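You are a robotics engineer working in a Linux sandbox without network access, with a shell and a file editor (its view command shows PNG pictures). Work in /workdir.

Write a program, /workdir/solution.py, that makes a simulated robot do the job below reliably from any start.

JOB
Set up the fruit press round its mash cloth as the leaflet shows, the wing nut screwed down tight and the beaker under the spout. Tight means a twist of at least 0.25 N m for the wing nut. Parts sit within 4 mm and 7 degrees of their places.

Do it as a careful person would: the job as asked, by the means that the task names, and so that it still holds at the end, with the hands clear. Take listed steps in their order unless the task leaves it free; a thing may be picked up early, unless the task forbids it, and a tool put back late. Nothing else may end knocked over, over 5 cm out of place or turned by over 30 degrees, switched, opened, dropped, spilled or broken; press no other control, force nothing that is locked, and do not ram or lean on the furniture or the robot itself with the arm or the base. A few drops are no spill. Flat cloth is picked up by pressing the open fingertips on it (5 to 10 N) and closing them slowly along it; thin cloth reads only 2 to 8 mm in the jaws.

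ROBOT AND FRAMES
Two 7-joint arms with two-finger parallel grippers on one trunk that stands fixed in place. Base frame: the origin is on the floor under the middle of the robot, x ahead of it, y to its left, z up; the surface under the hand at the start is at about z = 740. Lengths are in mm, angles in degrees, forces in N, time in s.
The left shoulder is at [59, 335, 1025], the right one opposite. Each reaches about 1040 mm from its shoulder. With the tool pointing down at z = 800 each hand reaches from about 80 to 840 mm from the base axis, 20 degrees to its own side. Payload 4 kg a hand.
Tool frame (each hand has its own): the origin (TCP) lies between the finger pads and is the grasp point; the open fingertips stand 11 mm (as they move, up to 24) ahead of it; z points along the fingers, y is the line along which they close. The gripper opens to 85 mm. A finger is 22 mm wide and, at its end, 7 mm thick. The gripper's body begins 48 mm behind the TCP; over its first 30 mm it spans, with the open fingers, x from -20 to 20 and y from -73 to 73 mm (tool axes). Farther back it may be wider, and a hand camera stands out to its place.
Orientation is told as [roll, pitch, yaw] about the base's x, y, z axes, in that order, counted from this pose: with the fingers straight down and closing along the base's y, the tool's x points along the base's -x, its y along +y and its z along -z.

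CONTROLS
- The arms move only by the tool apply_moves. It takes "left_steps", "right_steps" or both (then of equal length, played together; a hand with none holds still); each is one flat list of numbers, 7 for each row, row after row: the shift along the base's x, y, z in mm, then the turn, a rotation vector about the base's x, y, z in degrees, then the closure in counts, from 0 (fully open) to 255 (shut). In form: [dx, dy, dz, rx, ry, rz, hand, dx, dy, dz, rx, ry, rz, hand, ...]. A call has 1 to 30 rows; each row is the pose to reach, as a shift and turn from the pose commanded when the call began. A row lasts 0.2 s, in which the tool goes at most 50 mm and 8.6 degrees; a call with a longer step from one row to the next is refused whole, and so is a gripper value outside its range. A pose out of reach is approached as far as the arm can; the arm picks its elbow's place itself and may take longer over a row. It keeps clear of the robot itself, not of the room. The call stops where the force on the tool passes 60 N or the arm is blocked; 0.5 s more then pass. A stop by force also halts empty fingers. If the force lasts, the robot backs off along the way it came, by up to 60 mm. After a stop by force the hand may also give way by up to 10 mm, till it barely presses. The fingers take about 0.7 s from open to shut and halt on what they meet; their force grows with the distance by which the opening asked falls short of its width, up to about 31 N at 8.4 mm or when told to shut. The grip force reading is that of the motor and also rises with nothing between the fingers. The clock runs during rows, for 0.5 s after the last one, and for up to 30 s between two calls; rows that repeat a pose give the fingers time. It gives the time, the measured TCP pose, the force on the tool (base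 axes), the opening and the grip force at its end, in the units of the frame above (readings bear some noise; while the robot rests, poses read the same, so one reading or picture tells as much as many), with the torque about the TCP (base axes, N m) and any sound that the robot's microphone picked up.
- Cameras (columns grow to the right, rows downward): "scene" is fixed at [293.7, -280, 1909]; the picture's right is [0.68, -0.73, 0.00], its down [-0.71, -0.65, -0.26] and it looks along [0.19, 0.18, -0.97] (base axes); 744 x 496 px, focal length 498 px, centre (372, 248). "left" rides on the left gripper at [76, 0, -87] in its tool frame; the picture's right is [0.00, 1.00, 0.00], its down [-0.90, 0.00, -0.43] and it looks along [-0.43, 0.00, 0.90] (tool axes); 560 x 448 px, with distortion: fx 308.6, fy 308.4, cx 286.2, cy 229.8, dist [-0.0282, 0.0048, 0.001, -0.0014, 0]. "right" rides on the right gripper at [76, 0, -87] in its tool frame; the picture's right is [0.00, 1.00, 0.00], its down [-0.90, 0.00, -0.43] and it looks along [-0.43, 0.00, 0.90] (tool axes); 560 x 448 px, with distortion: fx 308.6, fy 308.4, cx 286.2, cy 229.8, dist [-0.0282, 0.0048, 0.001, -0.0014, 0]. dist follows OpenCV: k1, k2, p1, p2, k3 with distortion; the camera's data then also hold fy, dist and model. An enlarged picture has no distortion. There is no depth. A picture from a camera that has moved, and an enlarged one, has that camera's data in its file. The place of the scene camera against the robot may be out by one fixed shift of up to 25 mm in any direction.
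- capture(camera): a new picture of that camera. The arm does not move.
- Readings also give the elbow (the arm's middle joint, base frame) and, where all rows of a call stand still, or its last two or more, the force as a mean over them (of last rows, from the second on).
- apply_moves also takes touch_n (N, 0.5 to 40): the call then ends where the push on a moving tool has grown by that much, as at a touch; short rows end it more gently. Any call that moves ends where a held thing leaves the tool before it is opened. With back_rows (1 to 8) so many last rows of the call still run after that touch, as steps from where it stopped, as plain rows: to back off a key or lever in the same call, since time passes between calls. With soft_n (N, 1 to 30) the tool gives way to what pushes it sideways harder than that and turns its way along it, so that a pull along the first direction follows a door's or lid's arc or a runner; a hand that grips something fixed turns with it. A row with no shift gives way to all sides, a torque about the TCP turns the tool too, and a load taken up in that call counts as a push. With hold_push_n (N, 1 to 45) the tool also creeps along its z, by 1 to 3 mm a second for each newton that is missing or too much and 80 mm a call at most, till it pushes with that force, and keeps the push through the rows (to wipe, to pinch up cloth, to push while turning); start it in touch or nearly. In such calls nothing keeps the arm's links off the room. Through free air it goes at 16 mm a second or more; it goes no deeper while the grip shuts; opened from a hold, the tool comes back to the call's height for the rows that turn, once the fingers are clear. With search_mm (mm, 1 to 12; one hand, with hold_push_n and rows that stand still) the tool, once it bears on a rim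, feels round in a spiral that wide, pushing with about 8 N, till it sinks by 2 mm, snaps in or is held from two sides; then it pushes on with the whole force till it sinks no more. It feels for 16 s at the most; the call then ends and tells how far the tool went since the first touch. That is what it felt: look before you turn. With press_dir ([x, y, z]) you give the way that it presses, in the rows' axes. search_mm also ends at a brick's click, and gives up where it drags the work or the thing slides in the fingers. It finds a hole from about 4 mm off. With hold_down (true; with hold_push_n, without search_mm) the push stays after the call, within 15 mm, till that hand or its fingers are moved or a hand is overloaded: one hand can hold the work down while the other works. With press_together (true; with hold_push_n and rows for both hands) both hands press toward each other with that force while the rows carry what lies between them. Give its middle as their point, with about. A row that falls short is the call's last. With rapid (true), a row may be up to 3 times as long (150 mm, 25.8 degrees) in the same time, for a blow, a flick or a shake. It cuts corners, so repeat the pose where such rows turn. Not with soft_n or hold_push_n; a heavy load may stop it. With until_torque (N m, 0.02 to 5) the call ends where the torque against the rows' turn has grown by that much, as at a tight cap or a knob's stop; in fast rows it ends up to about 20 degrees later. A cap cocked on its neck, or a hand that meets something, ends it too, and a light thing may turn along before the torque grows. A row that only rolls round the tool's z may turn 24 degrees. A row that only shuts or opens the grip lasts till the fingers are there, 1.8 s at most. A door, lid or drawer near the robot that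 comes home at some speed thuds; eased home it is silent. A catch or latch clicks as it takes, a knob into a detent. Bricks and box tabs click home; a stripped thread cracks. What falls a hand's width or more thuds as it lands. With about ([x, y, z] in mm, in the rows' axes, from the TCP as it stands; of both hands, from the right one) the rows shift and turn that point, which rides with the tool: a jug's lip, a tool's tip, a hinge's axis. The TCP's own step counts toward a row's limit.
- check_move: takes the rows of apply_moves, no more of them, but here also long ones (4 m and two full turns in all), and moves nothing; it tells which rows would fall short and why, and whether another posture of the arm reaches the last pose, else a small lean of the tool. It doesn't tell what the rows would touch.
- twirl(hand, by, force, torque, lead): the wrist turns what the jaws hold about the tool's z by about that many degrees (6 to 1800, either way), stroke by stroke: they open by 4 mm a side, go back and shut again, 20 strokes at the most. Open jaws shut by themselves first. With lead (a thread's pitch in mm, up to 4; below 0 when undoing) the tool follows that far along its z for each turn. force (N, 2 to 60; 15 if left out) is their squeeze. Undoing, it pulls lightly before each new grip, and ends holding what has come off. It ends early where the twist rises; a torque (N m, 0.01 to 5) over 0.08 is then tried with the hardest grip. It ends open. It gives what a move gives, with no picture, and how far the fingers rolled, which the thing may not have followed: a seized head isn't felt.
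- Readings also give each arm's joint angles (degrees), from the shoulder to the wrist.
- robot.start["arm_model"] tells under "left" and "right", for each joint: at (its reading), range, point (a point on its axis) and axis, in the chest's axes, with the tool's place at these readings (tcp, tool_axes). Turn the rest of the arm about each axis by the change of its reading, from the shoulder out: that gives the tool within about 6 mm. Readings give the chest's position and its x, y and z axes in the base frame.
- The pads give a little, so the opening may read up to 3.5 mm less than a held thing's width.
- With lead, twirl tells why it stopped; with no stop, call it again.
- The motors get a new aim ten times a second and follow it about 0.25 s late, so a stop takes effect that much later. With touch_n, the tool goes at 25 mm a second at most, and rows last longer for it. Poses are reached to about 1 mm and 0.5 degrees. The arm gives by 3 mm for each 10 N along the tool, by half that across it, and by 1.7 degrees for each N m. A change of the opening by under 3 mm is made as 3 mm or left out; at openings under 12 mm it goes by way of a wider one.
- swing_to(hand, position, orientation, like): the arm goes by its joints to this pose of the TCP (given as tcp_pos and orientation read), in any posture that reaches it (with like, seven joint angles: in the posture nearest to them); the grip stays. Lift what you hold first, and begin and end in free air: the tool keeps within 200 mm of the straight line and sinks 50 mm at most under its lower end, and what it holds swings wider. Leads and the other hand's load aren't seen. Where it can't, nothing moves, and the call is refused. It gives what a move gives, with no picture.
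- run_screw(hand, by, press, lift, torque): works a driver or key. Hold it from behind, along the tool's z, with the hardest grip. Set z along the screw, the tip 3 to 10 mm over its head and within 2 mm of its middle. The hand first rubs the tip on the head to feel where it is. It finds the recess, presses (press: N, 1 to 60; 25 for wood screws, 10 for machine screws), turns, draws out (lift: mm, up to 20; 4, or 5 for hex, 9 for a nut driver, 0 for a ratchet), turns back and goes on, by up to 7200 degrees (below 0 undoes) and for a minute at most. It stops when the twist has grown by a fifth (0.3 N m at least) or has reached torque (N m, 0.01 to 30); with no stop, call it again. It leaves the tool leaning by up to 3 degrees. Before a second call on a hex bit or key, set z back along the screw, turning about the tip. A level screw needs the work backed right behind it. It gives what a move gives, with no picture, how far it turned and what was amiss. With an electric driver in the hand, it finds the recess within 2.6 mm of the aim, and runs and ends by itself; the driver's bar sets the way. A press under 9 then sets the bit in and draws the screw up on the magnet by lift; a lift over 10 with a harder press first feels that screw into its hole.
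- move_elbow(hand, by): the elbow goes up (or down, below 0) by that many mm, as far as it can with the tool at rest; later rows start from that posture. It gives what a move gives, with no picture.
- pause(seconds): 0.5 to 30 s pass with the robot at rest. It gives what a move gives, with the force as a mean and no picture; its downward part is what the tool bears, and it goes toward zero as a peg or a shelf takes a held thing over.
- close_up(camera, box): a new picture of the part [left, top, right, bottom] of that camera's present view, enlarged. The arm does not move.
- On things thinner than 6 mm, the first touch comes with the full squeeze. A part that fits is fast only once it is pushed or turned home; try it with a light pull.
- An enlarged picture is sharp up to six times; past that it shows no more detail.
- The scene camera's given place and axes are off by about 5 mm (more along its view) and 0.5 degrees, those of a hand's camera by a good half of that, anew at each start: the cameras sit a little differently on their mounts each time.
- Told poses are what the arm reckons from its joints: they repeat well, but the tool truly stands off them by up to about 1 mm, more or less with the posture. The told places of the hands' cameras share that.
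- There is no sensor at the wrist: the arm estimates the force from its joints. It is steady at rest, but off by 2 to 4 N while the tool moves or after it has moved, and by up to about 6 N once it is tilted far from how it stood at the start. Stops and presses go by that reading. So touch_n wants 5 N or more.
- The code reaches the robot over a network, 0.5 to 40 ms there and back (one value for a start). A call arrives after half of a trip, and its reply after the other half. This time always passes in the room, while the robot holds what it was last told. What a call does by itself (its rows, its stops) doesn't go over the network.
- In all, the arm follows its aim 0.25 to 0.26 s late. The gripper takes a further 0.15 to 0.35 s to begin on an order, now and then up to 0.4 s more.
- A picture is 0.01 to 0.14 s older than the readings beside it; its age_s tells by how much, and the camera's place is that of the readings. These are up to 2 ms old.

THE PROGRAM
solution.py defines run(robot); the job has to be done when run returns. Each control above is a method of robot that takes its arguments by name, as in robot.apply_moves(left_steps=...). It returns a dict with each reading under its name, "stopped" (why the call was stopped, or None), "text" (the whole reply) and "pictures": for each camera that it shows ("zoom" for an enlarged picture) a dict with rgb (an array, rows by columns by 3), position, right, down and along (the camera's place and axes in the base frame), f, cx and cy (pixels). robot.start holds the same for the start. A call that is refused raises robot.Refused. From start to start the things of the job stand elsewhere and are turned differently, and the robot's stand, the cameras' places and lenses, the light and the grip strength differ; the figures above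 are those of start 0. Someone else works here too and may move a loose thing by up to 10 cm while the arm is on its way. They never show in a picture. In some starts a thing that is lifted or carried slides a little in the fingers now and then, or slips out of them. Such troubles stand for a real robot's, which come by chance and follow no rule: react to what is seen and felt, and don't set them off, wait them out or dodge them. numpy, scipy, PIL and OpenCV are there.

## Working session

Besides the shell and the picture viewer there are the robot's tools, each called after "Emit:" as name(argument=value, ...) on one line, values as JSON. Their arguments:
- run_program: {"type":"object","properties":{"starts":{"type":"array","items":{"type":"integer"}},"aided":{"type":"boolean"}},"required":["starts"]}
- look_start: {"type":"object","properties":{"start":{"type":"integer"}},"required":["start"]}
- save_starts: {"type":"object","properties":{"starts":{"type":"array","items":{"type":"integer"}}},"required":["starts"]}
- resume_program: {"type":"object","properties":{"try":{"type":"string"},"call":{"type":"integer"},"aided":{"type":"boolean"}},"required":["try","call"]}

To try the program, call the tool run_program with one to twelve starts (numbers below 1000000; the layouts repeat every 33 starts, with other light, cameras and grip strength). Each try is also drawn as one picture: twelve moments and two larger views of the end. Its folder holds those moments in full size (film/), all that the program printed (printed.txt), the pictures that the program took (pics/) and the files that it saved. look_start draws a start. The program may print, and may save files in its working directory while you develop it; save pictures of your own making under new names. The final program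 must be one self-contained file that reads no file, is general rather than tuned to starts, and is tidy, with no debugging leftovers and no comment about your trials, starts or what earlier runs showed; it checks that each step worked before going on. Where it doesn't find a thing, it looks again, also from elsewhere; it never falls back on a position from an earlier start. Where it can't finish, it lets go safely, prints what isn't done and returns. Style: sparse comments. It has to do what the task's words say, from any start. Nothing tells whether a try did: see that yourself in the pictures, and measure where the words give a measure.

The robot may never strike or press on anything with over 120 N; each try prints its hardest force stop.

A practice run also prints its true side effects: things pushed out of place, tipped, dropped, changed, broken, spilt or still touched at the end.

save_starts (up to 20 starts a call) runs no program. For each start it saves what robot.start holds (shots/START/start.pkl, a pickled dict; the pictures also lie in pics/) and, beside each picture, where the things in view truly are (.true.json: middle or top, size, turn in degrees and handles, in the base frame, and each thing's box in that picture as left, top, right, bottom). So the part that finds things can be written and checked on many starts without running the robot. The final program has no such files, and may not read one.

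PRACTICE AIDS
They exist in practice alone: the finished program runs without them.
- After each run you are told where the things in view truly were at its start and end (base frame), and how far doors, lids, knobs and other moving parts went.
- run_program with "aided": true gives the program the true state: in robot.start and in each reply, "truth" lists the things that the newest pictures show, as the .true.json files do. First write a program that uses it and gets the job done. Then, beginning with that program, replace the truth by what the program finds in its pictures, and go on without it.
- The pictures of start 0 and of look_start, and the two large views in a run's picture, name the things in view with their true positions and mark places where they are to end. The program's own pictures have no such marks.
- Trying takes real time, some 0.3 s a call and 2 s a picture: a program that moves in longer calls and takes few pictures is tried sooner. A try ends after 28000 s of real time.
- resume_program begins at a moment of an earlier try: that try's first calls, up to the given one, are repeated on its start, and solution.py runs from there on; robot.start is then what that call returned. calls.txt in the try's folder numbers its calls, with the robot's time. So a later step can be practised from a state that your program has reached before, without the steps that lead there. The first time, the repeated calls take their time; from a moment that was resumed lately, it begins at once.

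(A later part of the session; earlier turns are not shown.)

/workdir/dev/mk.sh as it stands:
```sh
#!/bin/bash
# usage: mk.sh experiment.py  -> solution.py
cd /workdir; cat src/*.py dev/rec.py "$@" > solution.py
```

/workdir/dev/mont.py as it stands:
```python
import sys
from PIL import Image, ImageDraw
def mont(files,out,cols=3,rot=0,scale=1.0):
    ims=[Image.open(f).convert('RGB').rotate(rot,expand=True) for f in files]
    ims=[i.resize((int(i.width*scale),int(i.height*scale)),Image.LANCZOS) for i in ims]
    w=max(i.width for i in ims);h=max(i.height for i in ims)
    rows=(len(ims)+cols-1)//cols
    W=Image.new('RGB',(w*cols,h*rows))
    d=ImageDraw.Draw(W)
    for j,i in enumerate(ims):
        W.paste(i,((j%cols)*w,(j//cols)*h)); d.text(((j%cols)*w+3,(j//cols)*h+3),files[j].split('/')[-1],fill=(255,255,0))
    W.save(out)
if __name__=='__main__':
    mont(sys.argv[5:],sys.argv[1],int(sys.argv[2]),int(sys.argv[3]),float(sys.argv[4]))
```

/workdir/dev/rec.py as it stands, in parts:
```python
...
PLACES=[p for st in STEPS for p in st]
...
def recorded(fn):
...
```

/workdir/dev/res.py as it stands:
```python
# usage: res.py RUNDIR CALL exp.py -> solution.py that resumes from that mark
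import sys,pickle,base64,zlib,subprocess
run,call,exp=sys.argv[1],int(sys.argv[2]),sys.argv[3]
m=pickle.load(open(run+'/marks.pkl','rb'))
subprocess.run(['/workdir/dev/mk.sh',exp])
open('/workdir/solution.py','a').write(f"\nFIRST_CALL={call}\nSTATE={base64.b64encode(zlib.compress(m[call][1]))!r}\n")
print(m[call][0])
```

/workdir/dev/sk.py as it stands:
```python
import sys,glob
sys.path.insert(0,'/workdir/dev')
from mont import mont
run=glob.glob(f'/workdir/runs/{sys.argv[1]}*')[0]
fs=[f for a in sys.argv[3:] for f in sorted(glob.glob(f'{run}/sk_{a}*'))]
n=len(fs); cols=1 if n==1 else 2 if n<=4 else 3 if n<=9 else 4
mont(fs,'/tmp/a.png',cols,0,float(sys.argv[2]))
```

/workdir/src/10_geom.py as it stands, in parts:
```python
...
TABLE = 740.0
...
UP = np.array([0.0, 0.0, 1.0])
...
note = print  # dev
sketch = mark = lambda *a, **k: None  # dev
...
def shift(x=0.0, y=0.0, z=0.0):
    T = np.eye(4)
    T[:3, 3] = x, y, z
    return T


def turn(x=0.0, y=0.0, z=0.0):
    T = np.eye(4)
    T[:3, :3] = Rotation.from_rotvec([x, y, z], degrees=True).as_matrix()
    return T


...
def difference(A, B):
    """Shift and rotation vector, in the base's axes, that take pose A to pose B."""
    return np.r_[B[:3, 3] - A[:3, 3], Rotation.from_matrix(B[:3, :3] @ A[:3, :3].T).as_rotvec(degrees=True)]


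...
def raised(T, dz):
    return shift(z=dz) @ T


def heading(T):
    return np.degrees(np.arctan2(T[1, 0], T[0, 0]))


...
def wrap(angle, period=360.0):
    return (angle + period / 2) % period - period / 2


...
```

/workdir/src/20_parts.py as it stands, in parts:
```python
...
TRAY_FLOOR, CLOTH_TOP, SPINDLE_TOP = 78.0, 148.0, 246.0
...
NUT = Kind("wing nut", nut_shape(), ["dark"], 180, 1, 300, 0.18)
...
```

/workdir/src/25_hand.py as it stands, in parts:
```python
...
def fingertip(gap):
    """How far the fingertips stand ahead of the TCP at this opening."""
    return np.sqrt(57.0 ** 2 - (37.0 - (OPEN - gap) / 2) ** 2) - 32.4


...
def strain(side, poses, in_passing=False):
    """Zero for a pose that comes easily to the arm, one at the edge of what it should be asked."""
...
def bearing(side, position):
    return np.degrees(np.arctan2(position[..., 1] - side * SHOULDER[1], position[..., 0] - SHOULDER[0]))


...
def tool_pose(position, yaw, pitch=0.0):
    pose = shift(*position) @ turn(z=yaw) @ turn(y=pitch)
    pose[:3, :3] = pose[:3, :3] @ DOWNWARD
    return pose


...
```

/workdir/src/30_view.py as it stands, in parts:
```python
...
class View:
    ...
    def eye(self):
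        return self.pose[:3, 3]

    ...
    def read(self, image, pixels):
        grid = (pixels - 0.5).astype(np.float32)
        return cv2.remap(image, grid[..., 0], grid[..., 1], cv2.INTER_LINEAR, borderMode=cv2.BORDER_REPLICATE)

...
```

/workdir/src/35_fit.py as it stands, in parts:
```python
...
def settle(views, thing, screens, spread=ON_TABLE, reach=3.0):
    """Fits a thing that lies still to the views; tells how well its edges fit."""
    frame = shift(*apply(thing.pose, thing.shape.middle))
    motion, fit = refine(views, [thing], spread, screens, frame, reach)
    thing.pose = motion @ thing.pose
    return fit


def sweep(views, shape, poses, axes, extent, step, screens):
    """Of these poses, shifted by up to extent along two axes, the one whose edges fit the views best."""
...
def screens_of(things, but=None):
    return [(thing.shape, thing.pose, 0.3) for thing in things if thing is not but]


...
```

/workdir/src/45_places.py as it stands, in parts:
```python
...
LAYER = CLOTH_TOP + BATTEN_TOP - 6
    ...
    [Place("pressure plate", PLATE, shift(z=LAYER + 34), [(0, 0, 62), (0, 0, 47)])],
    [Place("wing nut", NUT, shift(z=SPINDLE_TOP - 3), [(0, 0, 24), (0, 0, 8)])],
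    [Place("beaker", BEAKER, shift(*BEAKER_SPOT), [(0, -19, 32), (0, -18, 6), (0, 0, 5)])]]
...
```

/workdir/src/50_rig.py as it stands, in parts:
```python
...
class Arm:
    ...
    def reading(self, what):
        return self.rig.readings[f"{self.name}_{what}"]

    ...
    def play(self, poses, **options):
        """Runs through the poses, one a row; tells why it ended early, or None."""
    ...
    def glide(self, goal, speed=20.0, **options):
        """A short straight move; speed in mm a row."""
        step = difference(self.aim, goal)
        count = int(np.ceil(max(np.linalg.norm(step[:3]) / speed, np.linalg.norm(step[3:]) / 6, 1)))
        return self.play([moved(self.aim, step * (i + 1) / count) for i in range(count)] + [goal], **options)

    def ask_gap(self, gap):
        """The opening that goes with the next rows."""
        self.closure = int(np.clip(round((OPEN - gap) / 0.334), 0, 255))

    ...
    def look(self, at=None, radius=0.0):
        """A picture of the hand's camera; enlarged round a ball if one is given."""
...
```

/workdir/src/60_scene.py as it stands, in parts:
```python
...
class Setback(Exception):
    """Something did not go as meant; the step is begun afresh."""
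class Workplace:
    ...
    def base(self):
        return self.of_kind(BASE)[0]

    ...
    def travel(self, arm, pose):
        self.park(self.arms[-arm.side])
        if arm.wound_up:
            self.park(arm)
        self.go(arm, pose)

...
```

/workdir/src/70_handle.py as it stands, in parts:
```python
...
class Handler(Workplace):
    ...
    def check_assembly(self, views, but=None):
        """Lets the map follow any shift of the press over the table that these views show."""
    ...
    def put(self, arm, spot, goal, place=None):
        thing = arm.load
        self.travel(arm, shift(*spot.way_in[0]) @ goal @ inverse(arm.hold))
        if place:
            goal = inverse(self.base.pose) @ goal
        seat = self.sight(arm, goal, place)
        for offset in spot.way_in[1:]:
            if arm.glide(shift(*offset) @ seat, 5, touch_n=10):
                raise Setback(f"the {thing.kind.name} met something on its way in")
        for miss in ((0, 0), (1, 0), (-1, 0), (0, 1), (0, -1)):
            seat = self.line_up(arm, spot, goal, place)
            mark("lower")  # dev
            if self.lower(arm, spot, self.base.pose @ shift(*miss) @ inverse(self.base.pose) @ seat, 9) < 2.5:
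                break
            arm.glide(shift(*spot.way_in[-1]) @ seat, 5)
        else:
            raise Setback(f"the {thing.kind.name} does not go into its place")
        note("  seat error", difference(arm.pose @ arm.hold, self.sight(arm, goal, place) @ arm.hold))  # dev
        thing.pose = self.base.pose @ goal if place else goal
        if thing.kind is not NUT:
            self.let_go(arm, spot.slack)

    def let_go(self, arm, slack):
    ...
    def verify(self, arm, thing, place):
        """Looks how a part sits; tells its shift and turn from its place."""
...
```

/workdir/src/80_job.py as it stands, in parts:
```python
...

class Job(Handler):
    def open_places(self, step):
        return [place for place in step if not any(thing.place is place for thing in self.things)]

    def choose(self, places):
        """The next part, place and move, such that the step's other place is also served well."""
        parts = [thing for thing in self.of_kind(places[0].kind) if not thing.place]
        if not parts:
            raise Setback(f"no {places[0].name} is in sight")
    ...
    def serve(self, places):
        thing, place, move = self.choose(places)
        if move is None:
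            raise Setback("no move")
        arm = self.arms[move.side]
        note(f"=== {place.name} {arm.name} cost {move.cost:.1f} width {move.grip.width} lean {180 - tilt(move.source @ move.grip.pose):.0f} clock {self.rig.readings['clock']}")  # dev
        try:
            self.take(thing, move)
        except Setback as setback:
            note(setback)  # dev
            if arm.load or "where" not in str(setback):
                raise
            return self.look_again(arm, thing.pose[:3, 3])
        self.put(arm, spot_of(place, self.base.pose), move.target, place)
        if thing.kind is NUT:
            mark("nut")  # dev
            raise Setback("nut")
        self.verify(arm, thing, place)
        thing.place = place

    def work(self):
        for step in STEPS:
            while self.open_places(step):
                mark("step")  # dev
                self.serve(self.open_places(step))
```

Emit:
resume_program(try="017_start2", call=278)

```text
start 2: the program ran to its end; ended at 578 s after 66 calls; force stops 0; side effects: none; picture: runs/018_start2/film.png
truly, at the start (base frame, mm): press base middle [516.0, 35.0, 863.0], turned 91.0 degrees; basket half middle [599.0, 227.0, 786.0], turned 94.0 degrees; locking staple middle [603.0, -146.0, 767.0], turned -117.0 degrees; basket half middle [442.0, 443.0, 786.0], turned -15.0 degrees; locking staple middle [574.0, -203.0, 767.0], turned -117.0 degrees; half board middle [408.0, 237.0, 753.0], turned -5.0 degrees; half board middle [607.0, 417.0, 753.0], turned -121.0 degrees; notched block middle [399.0, -132.0, 750.0], turned -153.0 degrees; notched block middle [730.0, -102.0, 750.0], turned -68.0 degrees; notched block middle [535.0, -416.0, 750.0], turned -131.0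 degrees; notched block middle [453.0, -191.0, 750.0], turned 11.0 degrees; pressure plate middle [454.0, -289.0, 750.0], turned 59.0 degrees; juice beaker middle [735.0, -333.0, 766.0], turned 54.0 degrees; wing nut middle [611.0, -306.0, 755.0], turned -90.0 degrees; staple block middle [588.0, -175.0, 755.0], turned -117.0 degrees
truly, at the end (base frame, mm): press base middle [534.0, 26.0, 863.0], turned 85.0 degrees; basket half middle [510.0, 63.0, 864.0], turned 85.0 degrees; locking staple middle [583.0, 23.0, 899.0], turned -99.0 degrees; basket half middle [504.0, -4.0, 864.0], turned -95.0 degrees; locking staple middle [432.0, 36.0, 899.0], turned -93.0 degrees; half board middle [505.0, 2.0, 901.0], turned -96.0 degrees; half board middle [510.0, 57.0, 901.0], turned 85.0 degrees; notched block middle [484.0, 31.0, 918.0], turned 84.0 degrees; notched block middle [510.0, 52.0, 932.0], turned -6.0 degrees; notched block middle [505.0, 6.0, 932.0], turned -6.0 degrees; notched block middle [532.0, 26.0, 918.0], turned 84.0 degrees; pressure plate middle [508.0, 30.0, 952.0], turned 26.0 degrees; juice beaker middle [735.0, -333.0, 766.0], turned 54.0 degrees; wing nut middle [507.0, 29.0, 977.0], turned -138.0 degrees; staple block middle [588.0, -175.0, 755.0], turned -117.0 degrees
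calls 344 real time 243 cpu 4
```

```bash
cd /workdir; cat runs/018_start2/notes.txt | cut -c1-200
```

```text
[279]   let go: gap 43.2 force [-1.2 -1.6  1.5] way [-5.64 20.89 53.81]
[281]     go right [46.5, 21.6, 11.7, 85.0, -7.7, 49.1, 7.9] 481.6
[283]    nut [ -0.05  -0.09 228.5 ] 109 0.7
[284] down: a 16 Ft -0.1 Fr -0.6 Fz -0.7 Tz -0.06 lagt -0.0 gap 0.0 t 485.3  []
[285] crank: a -164 Ft 0.5 Fr -0.9 Fz -1.6 Tz 0.28 lagt -0.3 gap 0.0 t 490.1  []
[286] crank: a -344 Ft 1.5 Fr 1.2 Fz 0.4 Tz 0.14 lagt -0.3 gap 0.0 t 494.8  []
[287]    nut [  0.    -0.06 224.04] 100 0.36
[288] crank: a -524 Ft 1.7 Fr 2.2 Fz -0.9 Tz 0.09 lagt -0.1 gap 0.0 t 499.9  []
[289] crank: a -704 Ft 0.7 Fr 1.6 Fz -1.7 Tz -0.01 lagt -0.2 gap 0.0 t 504.6  []
[290]    nut [ -0.01   0.01 222.04] 101 0.38
[291] crank: a -884 Ft 1.4 Fr 0.5 Fz -0.1 Tz 0.20 lagt -0.1 gap 0.0 t 510.3  []
[292] crank: a -1064 Ft -0.1 Fr -0.3 Fz 0.4 Tz -0.04 lagt 0.0 gap 0.0 t 515.7  []
[293]    nut [ -0.    -0.01 220.89] 102 0.4
[294] crank: a -1244 Ft 1.1 Fr -0.2 Fz -1.9 Tz 0.02 lagt 0.7 gap 0.0 t 521.4  []
[295] crank: a -1424 Ft -1.3 Fr -1.3 Fz -1.4 Tz 0.10 lagt -0.6 gap 0.0 t 526.1  []
[296]    nut [ -0.01  -0.08 221.15] 101 0.35
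[297] crank: a -1604 Ft 1.4 Fr -0.5 Fz 0.1 Tz 0.15 lagt -0.2 gap 0.0 t 531.0  []
[298] crank: a -1784 Ft 1.6 Fr 0.4 Fz 0.9 Tz 0.01 lagt -0.8 gap 0.0 t 535.7  []
[299]    nut [  0.01  -0.06 219.65] 101 0.36
[300] crank: a -1964 Ft 2.2 Fr 0.7 Fz 0.5 Tz 0.15 lagt 0.5 gap 0.0 t 540.6  []
[301] crank: a -2047 Ft 1.5 Fr -1.7 Fz 0.1 Tz 0.17 lagt 0.3 gap 0.0 t 543.5 stopped in row 9 (righ []
[302]    nut [  0.23   0.06 222.85] 75 0.81
[302] MARK seated
[303]    nut [  0.21   0.05 223.13] 75 0.81
[304] step: a -2051 Ft 1.9 Fr -0.3 Fz 0.3 Tz 0.13 lagt -0.7 gap 0.0 t 544.9  []
[305] step: a -2055 Ft 4.6 Fr 0.2 Fz 0.8 Tz 0.18 lagt 1.4 gap 0.0 t 545.9  []
[306] step: a -2059 Ft 8.4 Fr -1.3 Fz 1.6 Tz 0.27 lagt 3.5 gap 0.0 t 546.8  []
[307] step: a -2063 Ft 11.1 Fr -1.7 Fz 2.3 Tz 0.34 lagt 5.4 gap 0.0 t 547.7  []
[308] step: a -2067 Ft 11.5 Fr -1.7 Fz 2.8 Tz 0.22 lagt 5.0 gap 0.0 t 548.6  []
[309]    nut [  0.31   0.03 222.58] 70 0.79
[310] step: a -2071 Ft 13.2 Fr -1.8 Fz 3.3 Tz 0.25 lagt 6.8 gap 0.0 t 549.8  []
[311] step: a -2075 Ft 14.1 Fr -3.6 Fz 2.3 Tz 0.26 lagt 7.9 gap 0.0 t 550.7  []
[312] step: a -2079 Ft 14.4 Fr -4.1 Fz 2.1 Tz 0.31 lagt 8.4 gap 0.0 t 551.6  []
[313] step: a -2083 Ft 15.8 Fr -5.5 Fz 2.3 Tz 0.41 lagt 9.3 gap 0.0 t 552.5  []
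[314] step: a -2087 Ft 17.1 Fr -7.1 Fz 2.5 Tz 0.47 lagt 11.0 gap 0.0 t 553.5  []
[315]    nut [  0.26  -0.01 221.86] 60 0.76
[316] step: a -2091 Ft 17.0 Fr -6.9 Fz 2.7 Tz 0.44 lagt 10.9 gap 0.0 t 554.6  []
[317] step: a -2095 Ft 18.2 Fr -8.3 Fz 2.8 Tz 0.51 lagt 12.9 gap 0.0 t 555.5  []
[318] step: a -2099 Ft 16.9 Fr -7.6 Fz 2.0 Tz 0.64 lagt 13.1 gap 0.0 t 556.5  []
[319] step: a -2103 Ft 17.1 Fr -6.7 Fz 1.6 Tz 0.67 lagt 14.6 gap 0.0 t 557.4  []
[320] step: a -2107 Ft 18.3 Fr -4.1 Fz 0.0 Tz 0.75 lagt 15.9 gap 0.0 t 558.3  []
[321]    nut [ -0.02   0.02 220.56] 51 0.58
[322] step: a -2111 Ft 11.6 Fr 1.9 Fz -0.1 Tz 0.50 lagt 10.3 gap 0.0 t 559.4  []
[323] step: a -2115 Ft 13.6 Fr 0.0 Fz 1.2 Tz 0.58 lagt 12.7 gap 0.0 t 560.4  []
[324] step: a -2119 Ft 15.6 Fr -1.1 Fz 1.1 Tz 0.66 lagt 14.8 gap 0.0 t 561.3  []
[325] step: a -2123 Ft 17.8 Fr -1.8 Fz 0.9 Tz 0.63 lagt 16.2 gap 0.0 t 562.2  []
[326] step: a -2127 Ft 19.2 Fr -4.6 Fz 1.7 Tz 0.70 lagt 17.8 gap 0.0 t 563.1  []
[327]    nut [ -0.06  -0.03 231.66] 26 0.34
[328] step: a -2131 Ft 12.5 Fr 1.7 Fz 0.6 Tz 0.44 lagt 10.0 gap 0.0 t 564.3  []
[329] step: a -2135 Ft 13.8 Fr 0.2 Fz 1.6 Tz 0.53 lagt 11.9 gap 0.0 t 565.2  []
[330] step: a -2139 Ft 15.6 Fr -2.4 Fz 3.0 Tz 0.56 lagt 13.3 gap 0.0 t 566.1  []
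[331] step: a -2143 Ft 15.7 Fr -4.4 Fz 3.3 Tz 0.64 lagt 13.4 gap 0.0 t 567.0  []
[332] step: a -2147 Ft 16.3 Fr -6.0 Fz 3.9 Tz 0.71 lagt 14.5 gap 0.0 t 568.0  []
[333]    nut [ -0.04   0.   226.14] 7 0.51
[334] step: a -2151 Ft 16.0 Fr -7.5 Fz 4.0 Tz 0.71 lagt 14.2 gap 0.0 t 569.1  []
[335] step: a -2155 Ft 16.0 Fr -9.2 Fz 5.0 Tz 0.73 lagt 13.9 gap 0.0 t 570.0  []
[336] step: a -2159 Ft 15.6 Fr -10.1 Fz 4.8 Tz 0.83 lagt 14.3 gap 0.0 t 570.9  []
[337] step: a -2163 Ft 14.6 Fr -10.9 Fz 5.5 Tz 0.84 lagt 14.1 gap 0.0 t 571.9  []
[338] step: a -2167 Ft 13.9 Fr -12.4 Fz 6.2 Tz 0.86 lagt 13.8 gap 0.0 t 572.8  []
[339]    nut [  0.08  -0.02 226.78] 170 0.54
[340]    nut [  0.    -0.   226.26] 170 0.5
[341] back: a -2147 Ft 12.7 Fr -4.1 Fz 0.8 Tz 0.61 lagt 12.9 gap 0.0 t 574.9  []
[342]    nut [  0.03   0.15 220.22] 81 0.46
[344]    nut [ -0.02   0.05 232.73] 80 0.25
```

```bash
cd /workdir; cat > src/75_nut.py <<'E'
# ---------------------------------------------------------------- screwing the nut down

SPANNER_GAP = 48.0
NUT_SEAT = LAYER + 54
ON_SPINDLE = np.array([0.4, 0.4, 5.0, 0.3, 0.3, 8.0])


class Spanner:
    """The half-open fingers astride the nut's hub: rolled about the tool's axis, they push on both wings."""

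    def __init__(self, side, axis, lean):
        self.side, self.lean = side, lean
        self.lift = 30 + 0.55 * lean
        self.level = tool_pose(axis + (NUT_SEAT + 12) * UP, bearing(side, axis) + 180, lean)
        self.level = self.level @ shift(z=6 - fingertip(SPANNER_GAP))
        worst = strain(side, np.array([self.pose(0), self.pose(0, True)])).max()
        self.cost = (lean / 20) ** 2 + 2 * worst ** 2 + 10 * max(worst - 0.9, 0)

    def pose(self, roll, lifted=False):
        return raised(self.level @ turn(z=roll), self.lift * lifted)

    def rolls(self, start, end, step, lifted=False):
        return [self.pose(roll, lifted) for roll in np.linspace(start, end, int(abs(end - start) / step) + 2)]

    def meets_wings(self, nut):
        """The roll, early in the wrist's range, at which the fingers come to the wings."""
        return wrap(heading(self.level) - heading(nut.pose) + 57 + 10, 180) - 10


class Fitter(Handler):
    def locate_nut(self, arm, nut):
        """Fits the nut's turn and height on the spindle to a fresh view; tells the height."""
        views = [arm.look()]
        self.check_assembly(views, nut)
        screens, foot = screens_of(self.things, nut), self.base.pose
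        poses = [foot @ shift(z=NUT_SEAT + z) @ turn(z=yaw) for z in (0, 4, 8, 12) for yaw in range(0, 180, 5)]
        nut.pose = sweep(views, nut.shape, poses, np.eye(3)[:2], 0, 1.5, screens)
        fit = settle(views, nut, screens, ON_SPINDLE, 2.0)
        sketch(views, self.assembly + [nut], "nut")  # dev
        note(f"  nut at {(inverse(foot) @ nut.pose)[:3, 3]} yaw {heading(nut.pose):.0f} e{fit:.2f}")  # dev
        if fit < 0.3:
            raise Setback("the wing nut is not on the spindle")
        return nut.pose[2, 3] - TABLE

    def choose_spanner(self):
        return min((Spanner(side, self.base.pose[:3, 3], lean) for side in self.arms for lean in range(0, 29, 2)),
                   key=lambda spanner: spanner.cost + 0.2 * self.arms[spanner.side].parked)

    def stroke(self, arm, spanner, start):
        """One stroke from above the nut and back; tells whether the nut is tight, and the roll reached."""
        if arm.glide(spanner.pose(start), 5, touch_n=8):
            arm.glide(spanner.pose(start, True), 8)
            raise Setback("the fingers landed on the wing nut")
        tight = arm.play(spanner.rolls(start, 105, 22), until_torque=0.3)
        roll = start + (heading(inverse(spanner.pose(start)) @ arm.aim) + 30) % 360 - 30
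        note(f"  stroke {start:.0f}..{roll:.0f} {(tight or '')[:18]} F {arm.force} T {arm.reading('wrist_torque')} lag {difference(arm.aim, arm.pose)} {arm.reading('joint angles')} {self.rig.readings['clock']}")  # dev
        if tight:
            arm.play(spanner.rolls(roll, roll - 15, 8))
            slack = np.array(arm.reading("wrist_torque"))
            note("   slack", slack, arm.force)  # dev
            tight = arm.play(spanner.rolls(roll - 15, roll + 45, 2.5), until_torque=0.6)
            roll += heading(inverse(spanner.pose(roll)) @ arm.aim)
            note(f"  slow ..{roll:.0f} {(tight or '')[:200]} F {arm.force} T {arm.reading('wrist_torque')} lag {difference(arm.aim, arm.pose)} {self.rig.readings['clock']}")  # dev
        back = spanner.rolls(roll, roll - 25, 13)
        rise = [raised(back[-1], spanner.lift * share) for share in (0.2, 0.6, 1, 1)]
        if arm.play(back + rise + ([] if tight else spanner.rolls(roll - 25, roll - 215, 22, True))):
            raise Setback("the hand was caught at the wing nut")
        return bool(tight), roll

    def screw_down(self, nut):
        spanner = self.choose_spanner()
        arm = self.arms[spanner.side]
        note(f"=== screw {arm.name} lean {spanner.lean} cost {spanner.cost:.2f}")  # dev
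        arm.ask_gap(SPANNER_GAP)
        self.travel(arm, raised(spanner.pose(spanner.meets_wings(nut) - 45, True), 10))
        self.locate_nut(arm, nut)
        spanner = Spanner(arm.side, self.base.pose[:3, 3], spanner.lean)
        start = spanner.meets_wings(nut) - 35
        arm.glide(spanner.pose(start, True), 8)
        for _ in range(24):
            tight, roll = self.stroke(arm, spanner, start)
            if tight:
                return self.locate_nut(arm, nut) < NUT_SEAT + 4
            start = roll - 215
            if _ % 3 == 0: self.locate_nut(arm, nut); note("   meets", spanner.meets_wings(nut), start + 35)  # dev
        return False


E
python - <<'E'
p='/workdir/src/80_job.py'; s=open(p).read()
s=s.replace("class Job(Handler)","class Job(Fitter)")
s=s.replace('''        if thing.kind is NUT:
            mark("nut")  # dev
            raise Setback("nut")
        self.verify(arm, thing, place)
        thing.place = place
''','''        self.verify(arm, thing, place)
        thing.place = place
        if thing.kind is NUT:
            mark("nut")  # dev
            note("tight", self.screw_down(thing))
''')
open(p,'w').write(s)
p='/workdir/src/70_handle.py'; s=open(p).read()
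s=s.replace('''        if thing.kind is not NUT:
            self.let_go(arm, spot.slack)
''','''        self.let_go(arm, spot.slack)
''')
open(p,'w').write(s)
p='/workdir/src/45_places.py'; s=open(p).read()
s=s.replace("shift(z=SPINDLE_TOP - 3), [(0, 0, 24), (0, 0, 8)])","shift(z=SPINDLE_TOP - 12.5), [(0, 0, 33), (0, 0, 18)])")
open(p,'w').write(s)
E
cat > dev/e7.py <<'E'
def exp(robot):
    job=Job(robot); arm=job.arms[-1]; nut=arm.load
    a0=arm.aim
    arm.play([raised(a0,-z) for z in np.arange(1,9.1,1)],touch_n=8)
    nut.pose=arm.pose@arm.hold; note(nut.pose[2,3]-TABLE)
    job.let_go(arm,3); nut.place=PLACES[-2]
    job.choose_spanner=lambda: Spanner(-1,job.base.pose[:3,3],24)
    mark('nut')
    note('tight',job.screw_down(nut))
    mark('step')
    job.work()
run=recorded(exp)
E
python dev/res.py runs/016_start2 267 dev/e7.py
```

```text
nut
```

Emit:
resume_program(try="016_start2", call=267)

```text
start 2: the program ran to its end; ended at 660 s after 80 calls; force stops 0; side effects: press beaker is still touched; picture: runs/019_start2/film.png
truly, at the start (base frame, mm): press base middle [516.0, 35.0, 863.0], turned 91.0 degrees; basket half middle [599.0, 227.0, 786.0], turned 94.0 degrees; locking staple middle [603.0, -146.0, 767.0], turned -117.0 degrees; basket half middle [442.0, 443.0, 786.0], turned -15.0 degrees; locking staple middle [574.0, -203.0, 767.0], turned -117.0 degrees; half board middle [408.0, 237.0, 753.0], turned -5.0 degrees; half board middle [607.0, 417.0, 753.0], turned -121.0 degrees; notched block middle [399.0, -132.0, 750.0], turned -153.0 degrees; notched block middle [730.0, -102.0, 750.0], turned -68.0 degrees; notched block middle [535.0, -416.0, 750.0], turned -131.0 degrees; notched block middle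 [453.0, -191.0, 750.0], turned 11.0 degrees; pressure plate middle [454.0, -289.0, 750.0], turned 59.0 degrees; juice beaker middle [735.0, -333.0, 766.0], turned 54.0 degrees; wing nut middle [611.0, -306.0, 755.0], turned -90.0 degrees; staple block middle [588.0, -175.0, 755.0], turned -117.0 degrees
truly, at the end (base frame, mm): press base middle [516.0, 35.0, 863.0], turned 91.0 degrees; basket half middle [488.0, 67.0, 864.0], turned 92.0 degrees; locking staple middle [565.0, 36.0, 899.0], turned -89.0 degrees; basket half middle [490.0, 1.0, 864.0], turned -89.0 degrees; locking staple middle [413.0, 33.0, 899.0], turned -89.0 degrees; half board middle [490.0, 7.0, 901.0], turned -89.0 degrees; half board middle [489.0, 62.0, 901.0], turned 91.0 degrees; notched block middle [466.0, 34.0, 918.0], turned 91.0 degrees; notched block middle [489.0, 58.0, 932.0], turned 1.0 degrees; notched block middle [490.0, 11.0, 932.0], turned 1.0 degrees; notched block middle [514.0, 34.0, 918.0], turned 91.0 degrees; pressure plate middle [489.0, 35.0, 952.0], turned 34.0 degrees; juice beaker middle [614.0, 38.0, 780.0], turned 154.0 degrees; wing nut middle [489.0, 34.0, 977.0], turned -133.0 degrees; staple block middle [588.0, -175.0, 755.0], turned -117.0 degrees; leaflet middle [902.0, -251.0, 873.0], turned -94.0 degrees
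Traceback (most recent call last):
  File "solution.py", line 1842, in run
    try: fn(r)
         ~~^^^
  File "solution.py", line 1857, in exp
    job.work()
    ~~~~~~~~^^
  File "solution.py", line 1789, in work
    self.serve(self.open_places(step))
    ~~~~~~~~~~^^^^^^^^^^^^^^^^^^^^^^^^
  File "solution.py", line 1778, in serve
    self.put(arm, spot_of(place, self.base.pose), move.target, place)
    ~~~~~~~~^^^^^^^^^^^^^^^^^^^^^^^^^^^^^^^^^^^^^^^^^^^^^^^^^^^^^^^^^
  File "solution.py", line 1627, in put
    raise Setback(f"the {thing.kind.name} does not go into its place")
<run_path>.Setback: the beaker does not go into its place
calls 347 real time 224 cpu 9
```

```bash
cd /workdir; cat runs/019_start2/notes.txt | cut -c1-330
```

```text
[268] 232.99723722920498
[269]   let go: gap 33.8 force [-0.8 -0.6 -3. ] way [ 0.  0. 58.]
[270] MARK nut
[270] === screw right lean 24 cost 1.44
[271]     go right [39.9, 18.5, -0.1, 89.9, -0.3, 47.6, 54.7] 464.2
[272]   assembly [ 0.13 -0.15  0.17 -0.03  0.   -0.05] e0.70
[272]   nut at [ -0.08   0.29 233.69] yaw 106 e0.75
[275]   stroke -44..105  F [0.4 1.3 1.4] T [-0.03, 0.04, 0.08] lag [-0.99  1.    0.81 -0.07 -0.18 -0.16] [88.5, 42.0, 83.1, 98.1, -60.4, 62.0, -56.9] 471.3
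[277]   assembly [-0.23  0.16  0.21 -0.05  0.07  0.08] e0.66
[277]   nut at [ -0.2    0.11 232.99] yaw 160 e0.74
[277]    meets -62.45262891566033 -75.0
[279]   stroke -110..105  F [-0.4  0.6 -0.2] T [0.07, -0.16, 0.07] lag [ 0.21  0.8   0.11 -0.16 -0.22  0.04] [86.6, 37.6, 76.0, 97.9, -54.7, 56.8, -60.5] 484.9
[282]   stroke -110..105  F [-1.2  1.2  0.8] T [0.08, -0.12, 0.01] lag [-1.19  2.4   1.31  0.24 -0.13  0.03] [89.0, 46.1, 88.7, 98.1, -65.3, 67.4, -53.9] 495.3
[285]   stroke -110..105  F [-0.2 -0.7  0.7] T [0.29, 0.0, -0.01] lag [-0.49  0.3   0.51  0.11 -0.09  0.24] [86.9, 38.3, 77.6, 98.1, -56.2, 58.0, -59.1] 505.8
[287]   assembly [ 0.31  0.09  0.31 -0.05  0.07 -0.05] e0.67
[287]   nut at [ -0.23   0.12 230.35] yaw 161 e0.74
[287]    meets -64.03915577442366 -75.0
[289]   stroke -110..105  F [-1.5  0.8  2.3] T [-0.08, -0.15, 0.08] lag [-0.59  2.    1.21  0.02 -0.36 -0.08] [89.2, 46.9, 89.6, 98.1, -66.0, 68.0, -53.6] 517.0
[292]   stroke -110..105  F [-1.2  1.1  0.8] T [-0.04, -0.1, 0.16] lag [-0.29  1.1   0.91  0.2  -0.05 -0.26] [86.7, 37.8, 76.7, 98.0, -55.5, 57.4, -60.2] 529.5
[295]   stroke -110..105  F [-2.2  0.6  0.6] T [0.01, -0.25, 0.09] lag [-0.89  1.9   1.61  0.06 -0.22 -0.07] [89.1, 46.4, 89.1, 98.0, -65.4, 67.6, -54.0] 539.9
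[297]   assembly [ 0.01  0.    0.14 -0.05  0.07 -0.04] e0.66
[297]   nut at [ -0.14   0.12 227.35] yaw 165 e0.74
[297]    meets -67.6868815804067 -75.0
[299]   stroke -110..105  F [-1.9  0.9  0.4] T [0.03, -0.24, 0.03] lag [ 0.51  0.5   0.01 -0.11  0.13  0.17] [86.5, 38.5, 77.4, 97.7, -56.1, 58.4, -59.3] 552.0
[302]   stroke -110..105  F [-1.6 -0.1 -1.7] T [0.27, -0.27, 0.09] lag [-0.69  1.7   0.71  0.11 -0.09  0.14] [89.0, 47.1, 89.8, 98.0, -66.2, 68.6, -53.3] 563.3
[305]   stroke -110..105  F [-1.3 -0.1  0.6] T [0.11, -0.14, 0.15] lag [-0.79  1.1   0.51 -0.07  0.04  0.06] [85.8, 36.2, 73.9, 97.8, -52.9, 55.6, -61.8] 574.0
[307]   assembly [-0.04 -0.13  0.26 -0.05  0.07  0.07] e0.67
[307]   nut at [ -0.2    0.13 224.67] yaw 166 e0.68
[307]    meets -68.65533622951129 -75.0
[309]   stroke -110..105  F [-1.5  0.2  0.6] T [0.08, -0.11, 0.09] lag [-0.29  1.1  -0.09 -0.11 -0.09 -0.05] [88.7, 44.7, 86.6, 97.9, -63.4, 65.4, -55.0] 587.6
[312]   stroke -110..105  F [-2.1  0.6  0.5] T [-0.07, -0.02, 0.15] lag [ 1.21 -0.3   0.21 -0.07  0.04 -0.04] [86.3, 37.8, 76.4, 97.8, -55.2, 57.3, -60.0] 598.8
[315]   stroke -110..38 stopped in row 9 ( F [-0.7 -0.2 -0.6] T [-0.14, -0.14, 0.07] lag [0. 0. 0. 0. 0. 0.] [69.7, 24.6, 42.9, 97.1, -29.6, 43.2, -12.9] 610.1
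[316]    slack [ 0.28 -0.14  0.03] [-1.1 -2.1 -0.4]
[317]   slow ..49 stopped in row 14 (right hand): the torque grew by the amount asked; the commanded pose is now the measured one F [ 0.5 -1.6 -0.8] T [0.26, 0.04, 0.07] lag [-0.39  0.   -0.59 -0.03  0.45  0.12] 614.4
[319]   assembly [ 0.08 -0.09  0.05 -0.04  0.01 -0.05] e0.70
[319]   nut at [ -0.09   0.09 222.41] yaw -133 e0.70
[319] tight True
[319] MARK step
[319] MARK step
[319] === beaker right cost 2.8 width 49.5 lean 8 clock 616.3
[320]     go right [15.7, 64.6, 55.0, 55.6, -57.1, 78.2, -98.8] 624.6
[321] elbow 53 [2.7, 57.6, 17.1, 54.6, -23.5, 66.3, -113.0] [ 0.11 -0.39 -0.13  0.22 -0.04 -0.06] 626.7
[322] confirm beaker [-0.17  0.78  0.31  0.   -0.    0.41] e0.61 c0.73
[325]   gripped gap 50.0 of 49.5 force [-0.6 -2.5  1.5] off [-0.15  0.02 -0.12  0.19 -0.01 -0.45]
[328]   hold [ 0.83  0.11 -2.24  0.12 -0.35  0.23] e0.54/0.77 gap 50.0 f [-1.3  0.8 -2.2]
[329]     go right [29.3, 70.2, 1.3, 25.8, -7.8, 88.4, -57.0] 640.9
[330]   hold [ 0.56  0.15 -1.95 -0.12 -0.45 -0.18] e0.53/0.72 gap 50.0 f [-0.4 -0.8 -1.1]
[330]   assembly [-1.36 -0.27  0.2   0.01 -0.01  0.12] e0.77
[333]   hold [ 0.77  0.22 -2.15  0.09 -0.46  0.31] e0.73/0.76 gap 50.0 f [-1.2 -0.4 -0.9]
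[333]   assembly [-0.2  -0.26  0.03  0.   -0.    0.  ] e0.81
[333]   line up [-0.34 -0.4  -0.07 -0.13 -0.05  0.56] lag [ 0.1  -0.02 -0.25 -0.03  0.26 -0.01]
[333] MARK lower
[334]   lowered: stopped in row 6 ( left 4.8 force [-1.4 -0.7  0.2] lag [ 0.35  0.32 -0.    0.1   0.31 -0.07]
[336]   hold [ 0.79  0.22 -2.16  0.13 -0.5   0.33] e0.72/0.75 gap 50.0 f [-1.3 -0.7 -0.2]
[336]   assembly [-0.1   0.24  0.02  0.   -0.   -0.01] e0.82
[336]   line up [ 0.01 -0.09  0.21 -0.1  -0.11  0.03] lag [ 0.31  0.22 -0.13  0.07  0.21 -0.05]
[336] MARK lower
[337]   lowered:  left 4.5 force [-1.8 -1.   6.9] lag [ 0.61  0.63  5.54  0.21  0.19 -0.09]
[339]   hold [ 0.92  0.2  -2.29  0.1  -0.5   0.36] e0.56/0.75 gap 50.0 f [-1.6 -0.1  0. ]
[339]   assembly [ 0.04 -0.04  0.01  0.   -0.    0.01] e0.82
[339]   line up [-0.23 -0.04 -0.01 -0.03 -0.11  0.08] lag [ 0.69  0.09 -0.25  0.12  0.23 -0.05]
[339] MARK lower
[340]   lowered:  left 4.7 force [-1.9 -0.2  6.1] lag [ 0.78  0.8   5.75  0.19  0.21 -0.14]
[342]   hold [ 0.8   0.21 -2.15  0.11 -0.57  0.35] e0.71/0.75 gap 50.0 f [-1.4 -0.7 -0.3]
[342]   assembly [ 0.05 -0.02  0.02  0.   -0.01 -0.  ] e0.82
[342]   line up [ 0.3  -0.17  0.28 -0.09 -0.2   0.03] lag [ 0.    0.35 -0.11  0.07  0.18 -0.09]
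[342] MARK lower
[343]   lowered:  left 4.5 force [-1.7 -1.   5.3] lag [ 0.46  0.27  5.49  0.11  0.07 -0.03]
[345]   hold [ 0.91  0.21 -2.14  0.09 -0.85  0.38] e0.71/0.74 gap 50.0 f [-1.1 -0.1 -1.8]
[345]   assembly [-0.04 -0.11  0.01  0.   -0.   -0.01] e0.81
[345]   line up [-0.33 -0.06 -0.33 -0.1  -0.19 -0.02] lag [ 0.04 -0.46  0.06  0.01  0.08 -0.08]
[345] MARK lower
[346]   lowered:  left 4.8 force [-1.1 -0.5  4.9] lag [ 0.82  0.5   5.76  0.16  0.14 -0.08]
[347] Traceback (most recent call last):
  File "solution.py", line 1842, in run
    try: fn(r)
         ~~^^^
  File "solution.py", line 1857, in exp
    job.work()
    ~~~~~~~~^^
  File "solution.py", line 1789, in work
    self.serve(self.open_places(step))
    ~~~~~~~~~~^^^^^^^^^^^^^^^^^^^^^^^^
  File "solution.py", line 1778, in serve
    self.put(arm, spot_of(place, self.base.pose), move.target, place)
    ~~~~~~~~^^^^^^^^^^^^^^^^^^^^^^^^^^^^^^^^^^^^^^^^^^^^^^^^^^^^^^^^^
  File "solution.py", line 1627, in put
    raise Setback(f"the {thing.kind.name} does not go into its place")
<run_path>.Setback: the beaker does not go into its place
```

```bash
cd /workdir; python dev/sk.py 019 0.9 319 322 330 333
```

```text
(no output)
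```

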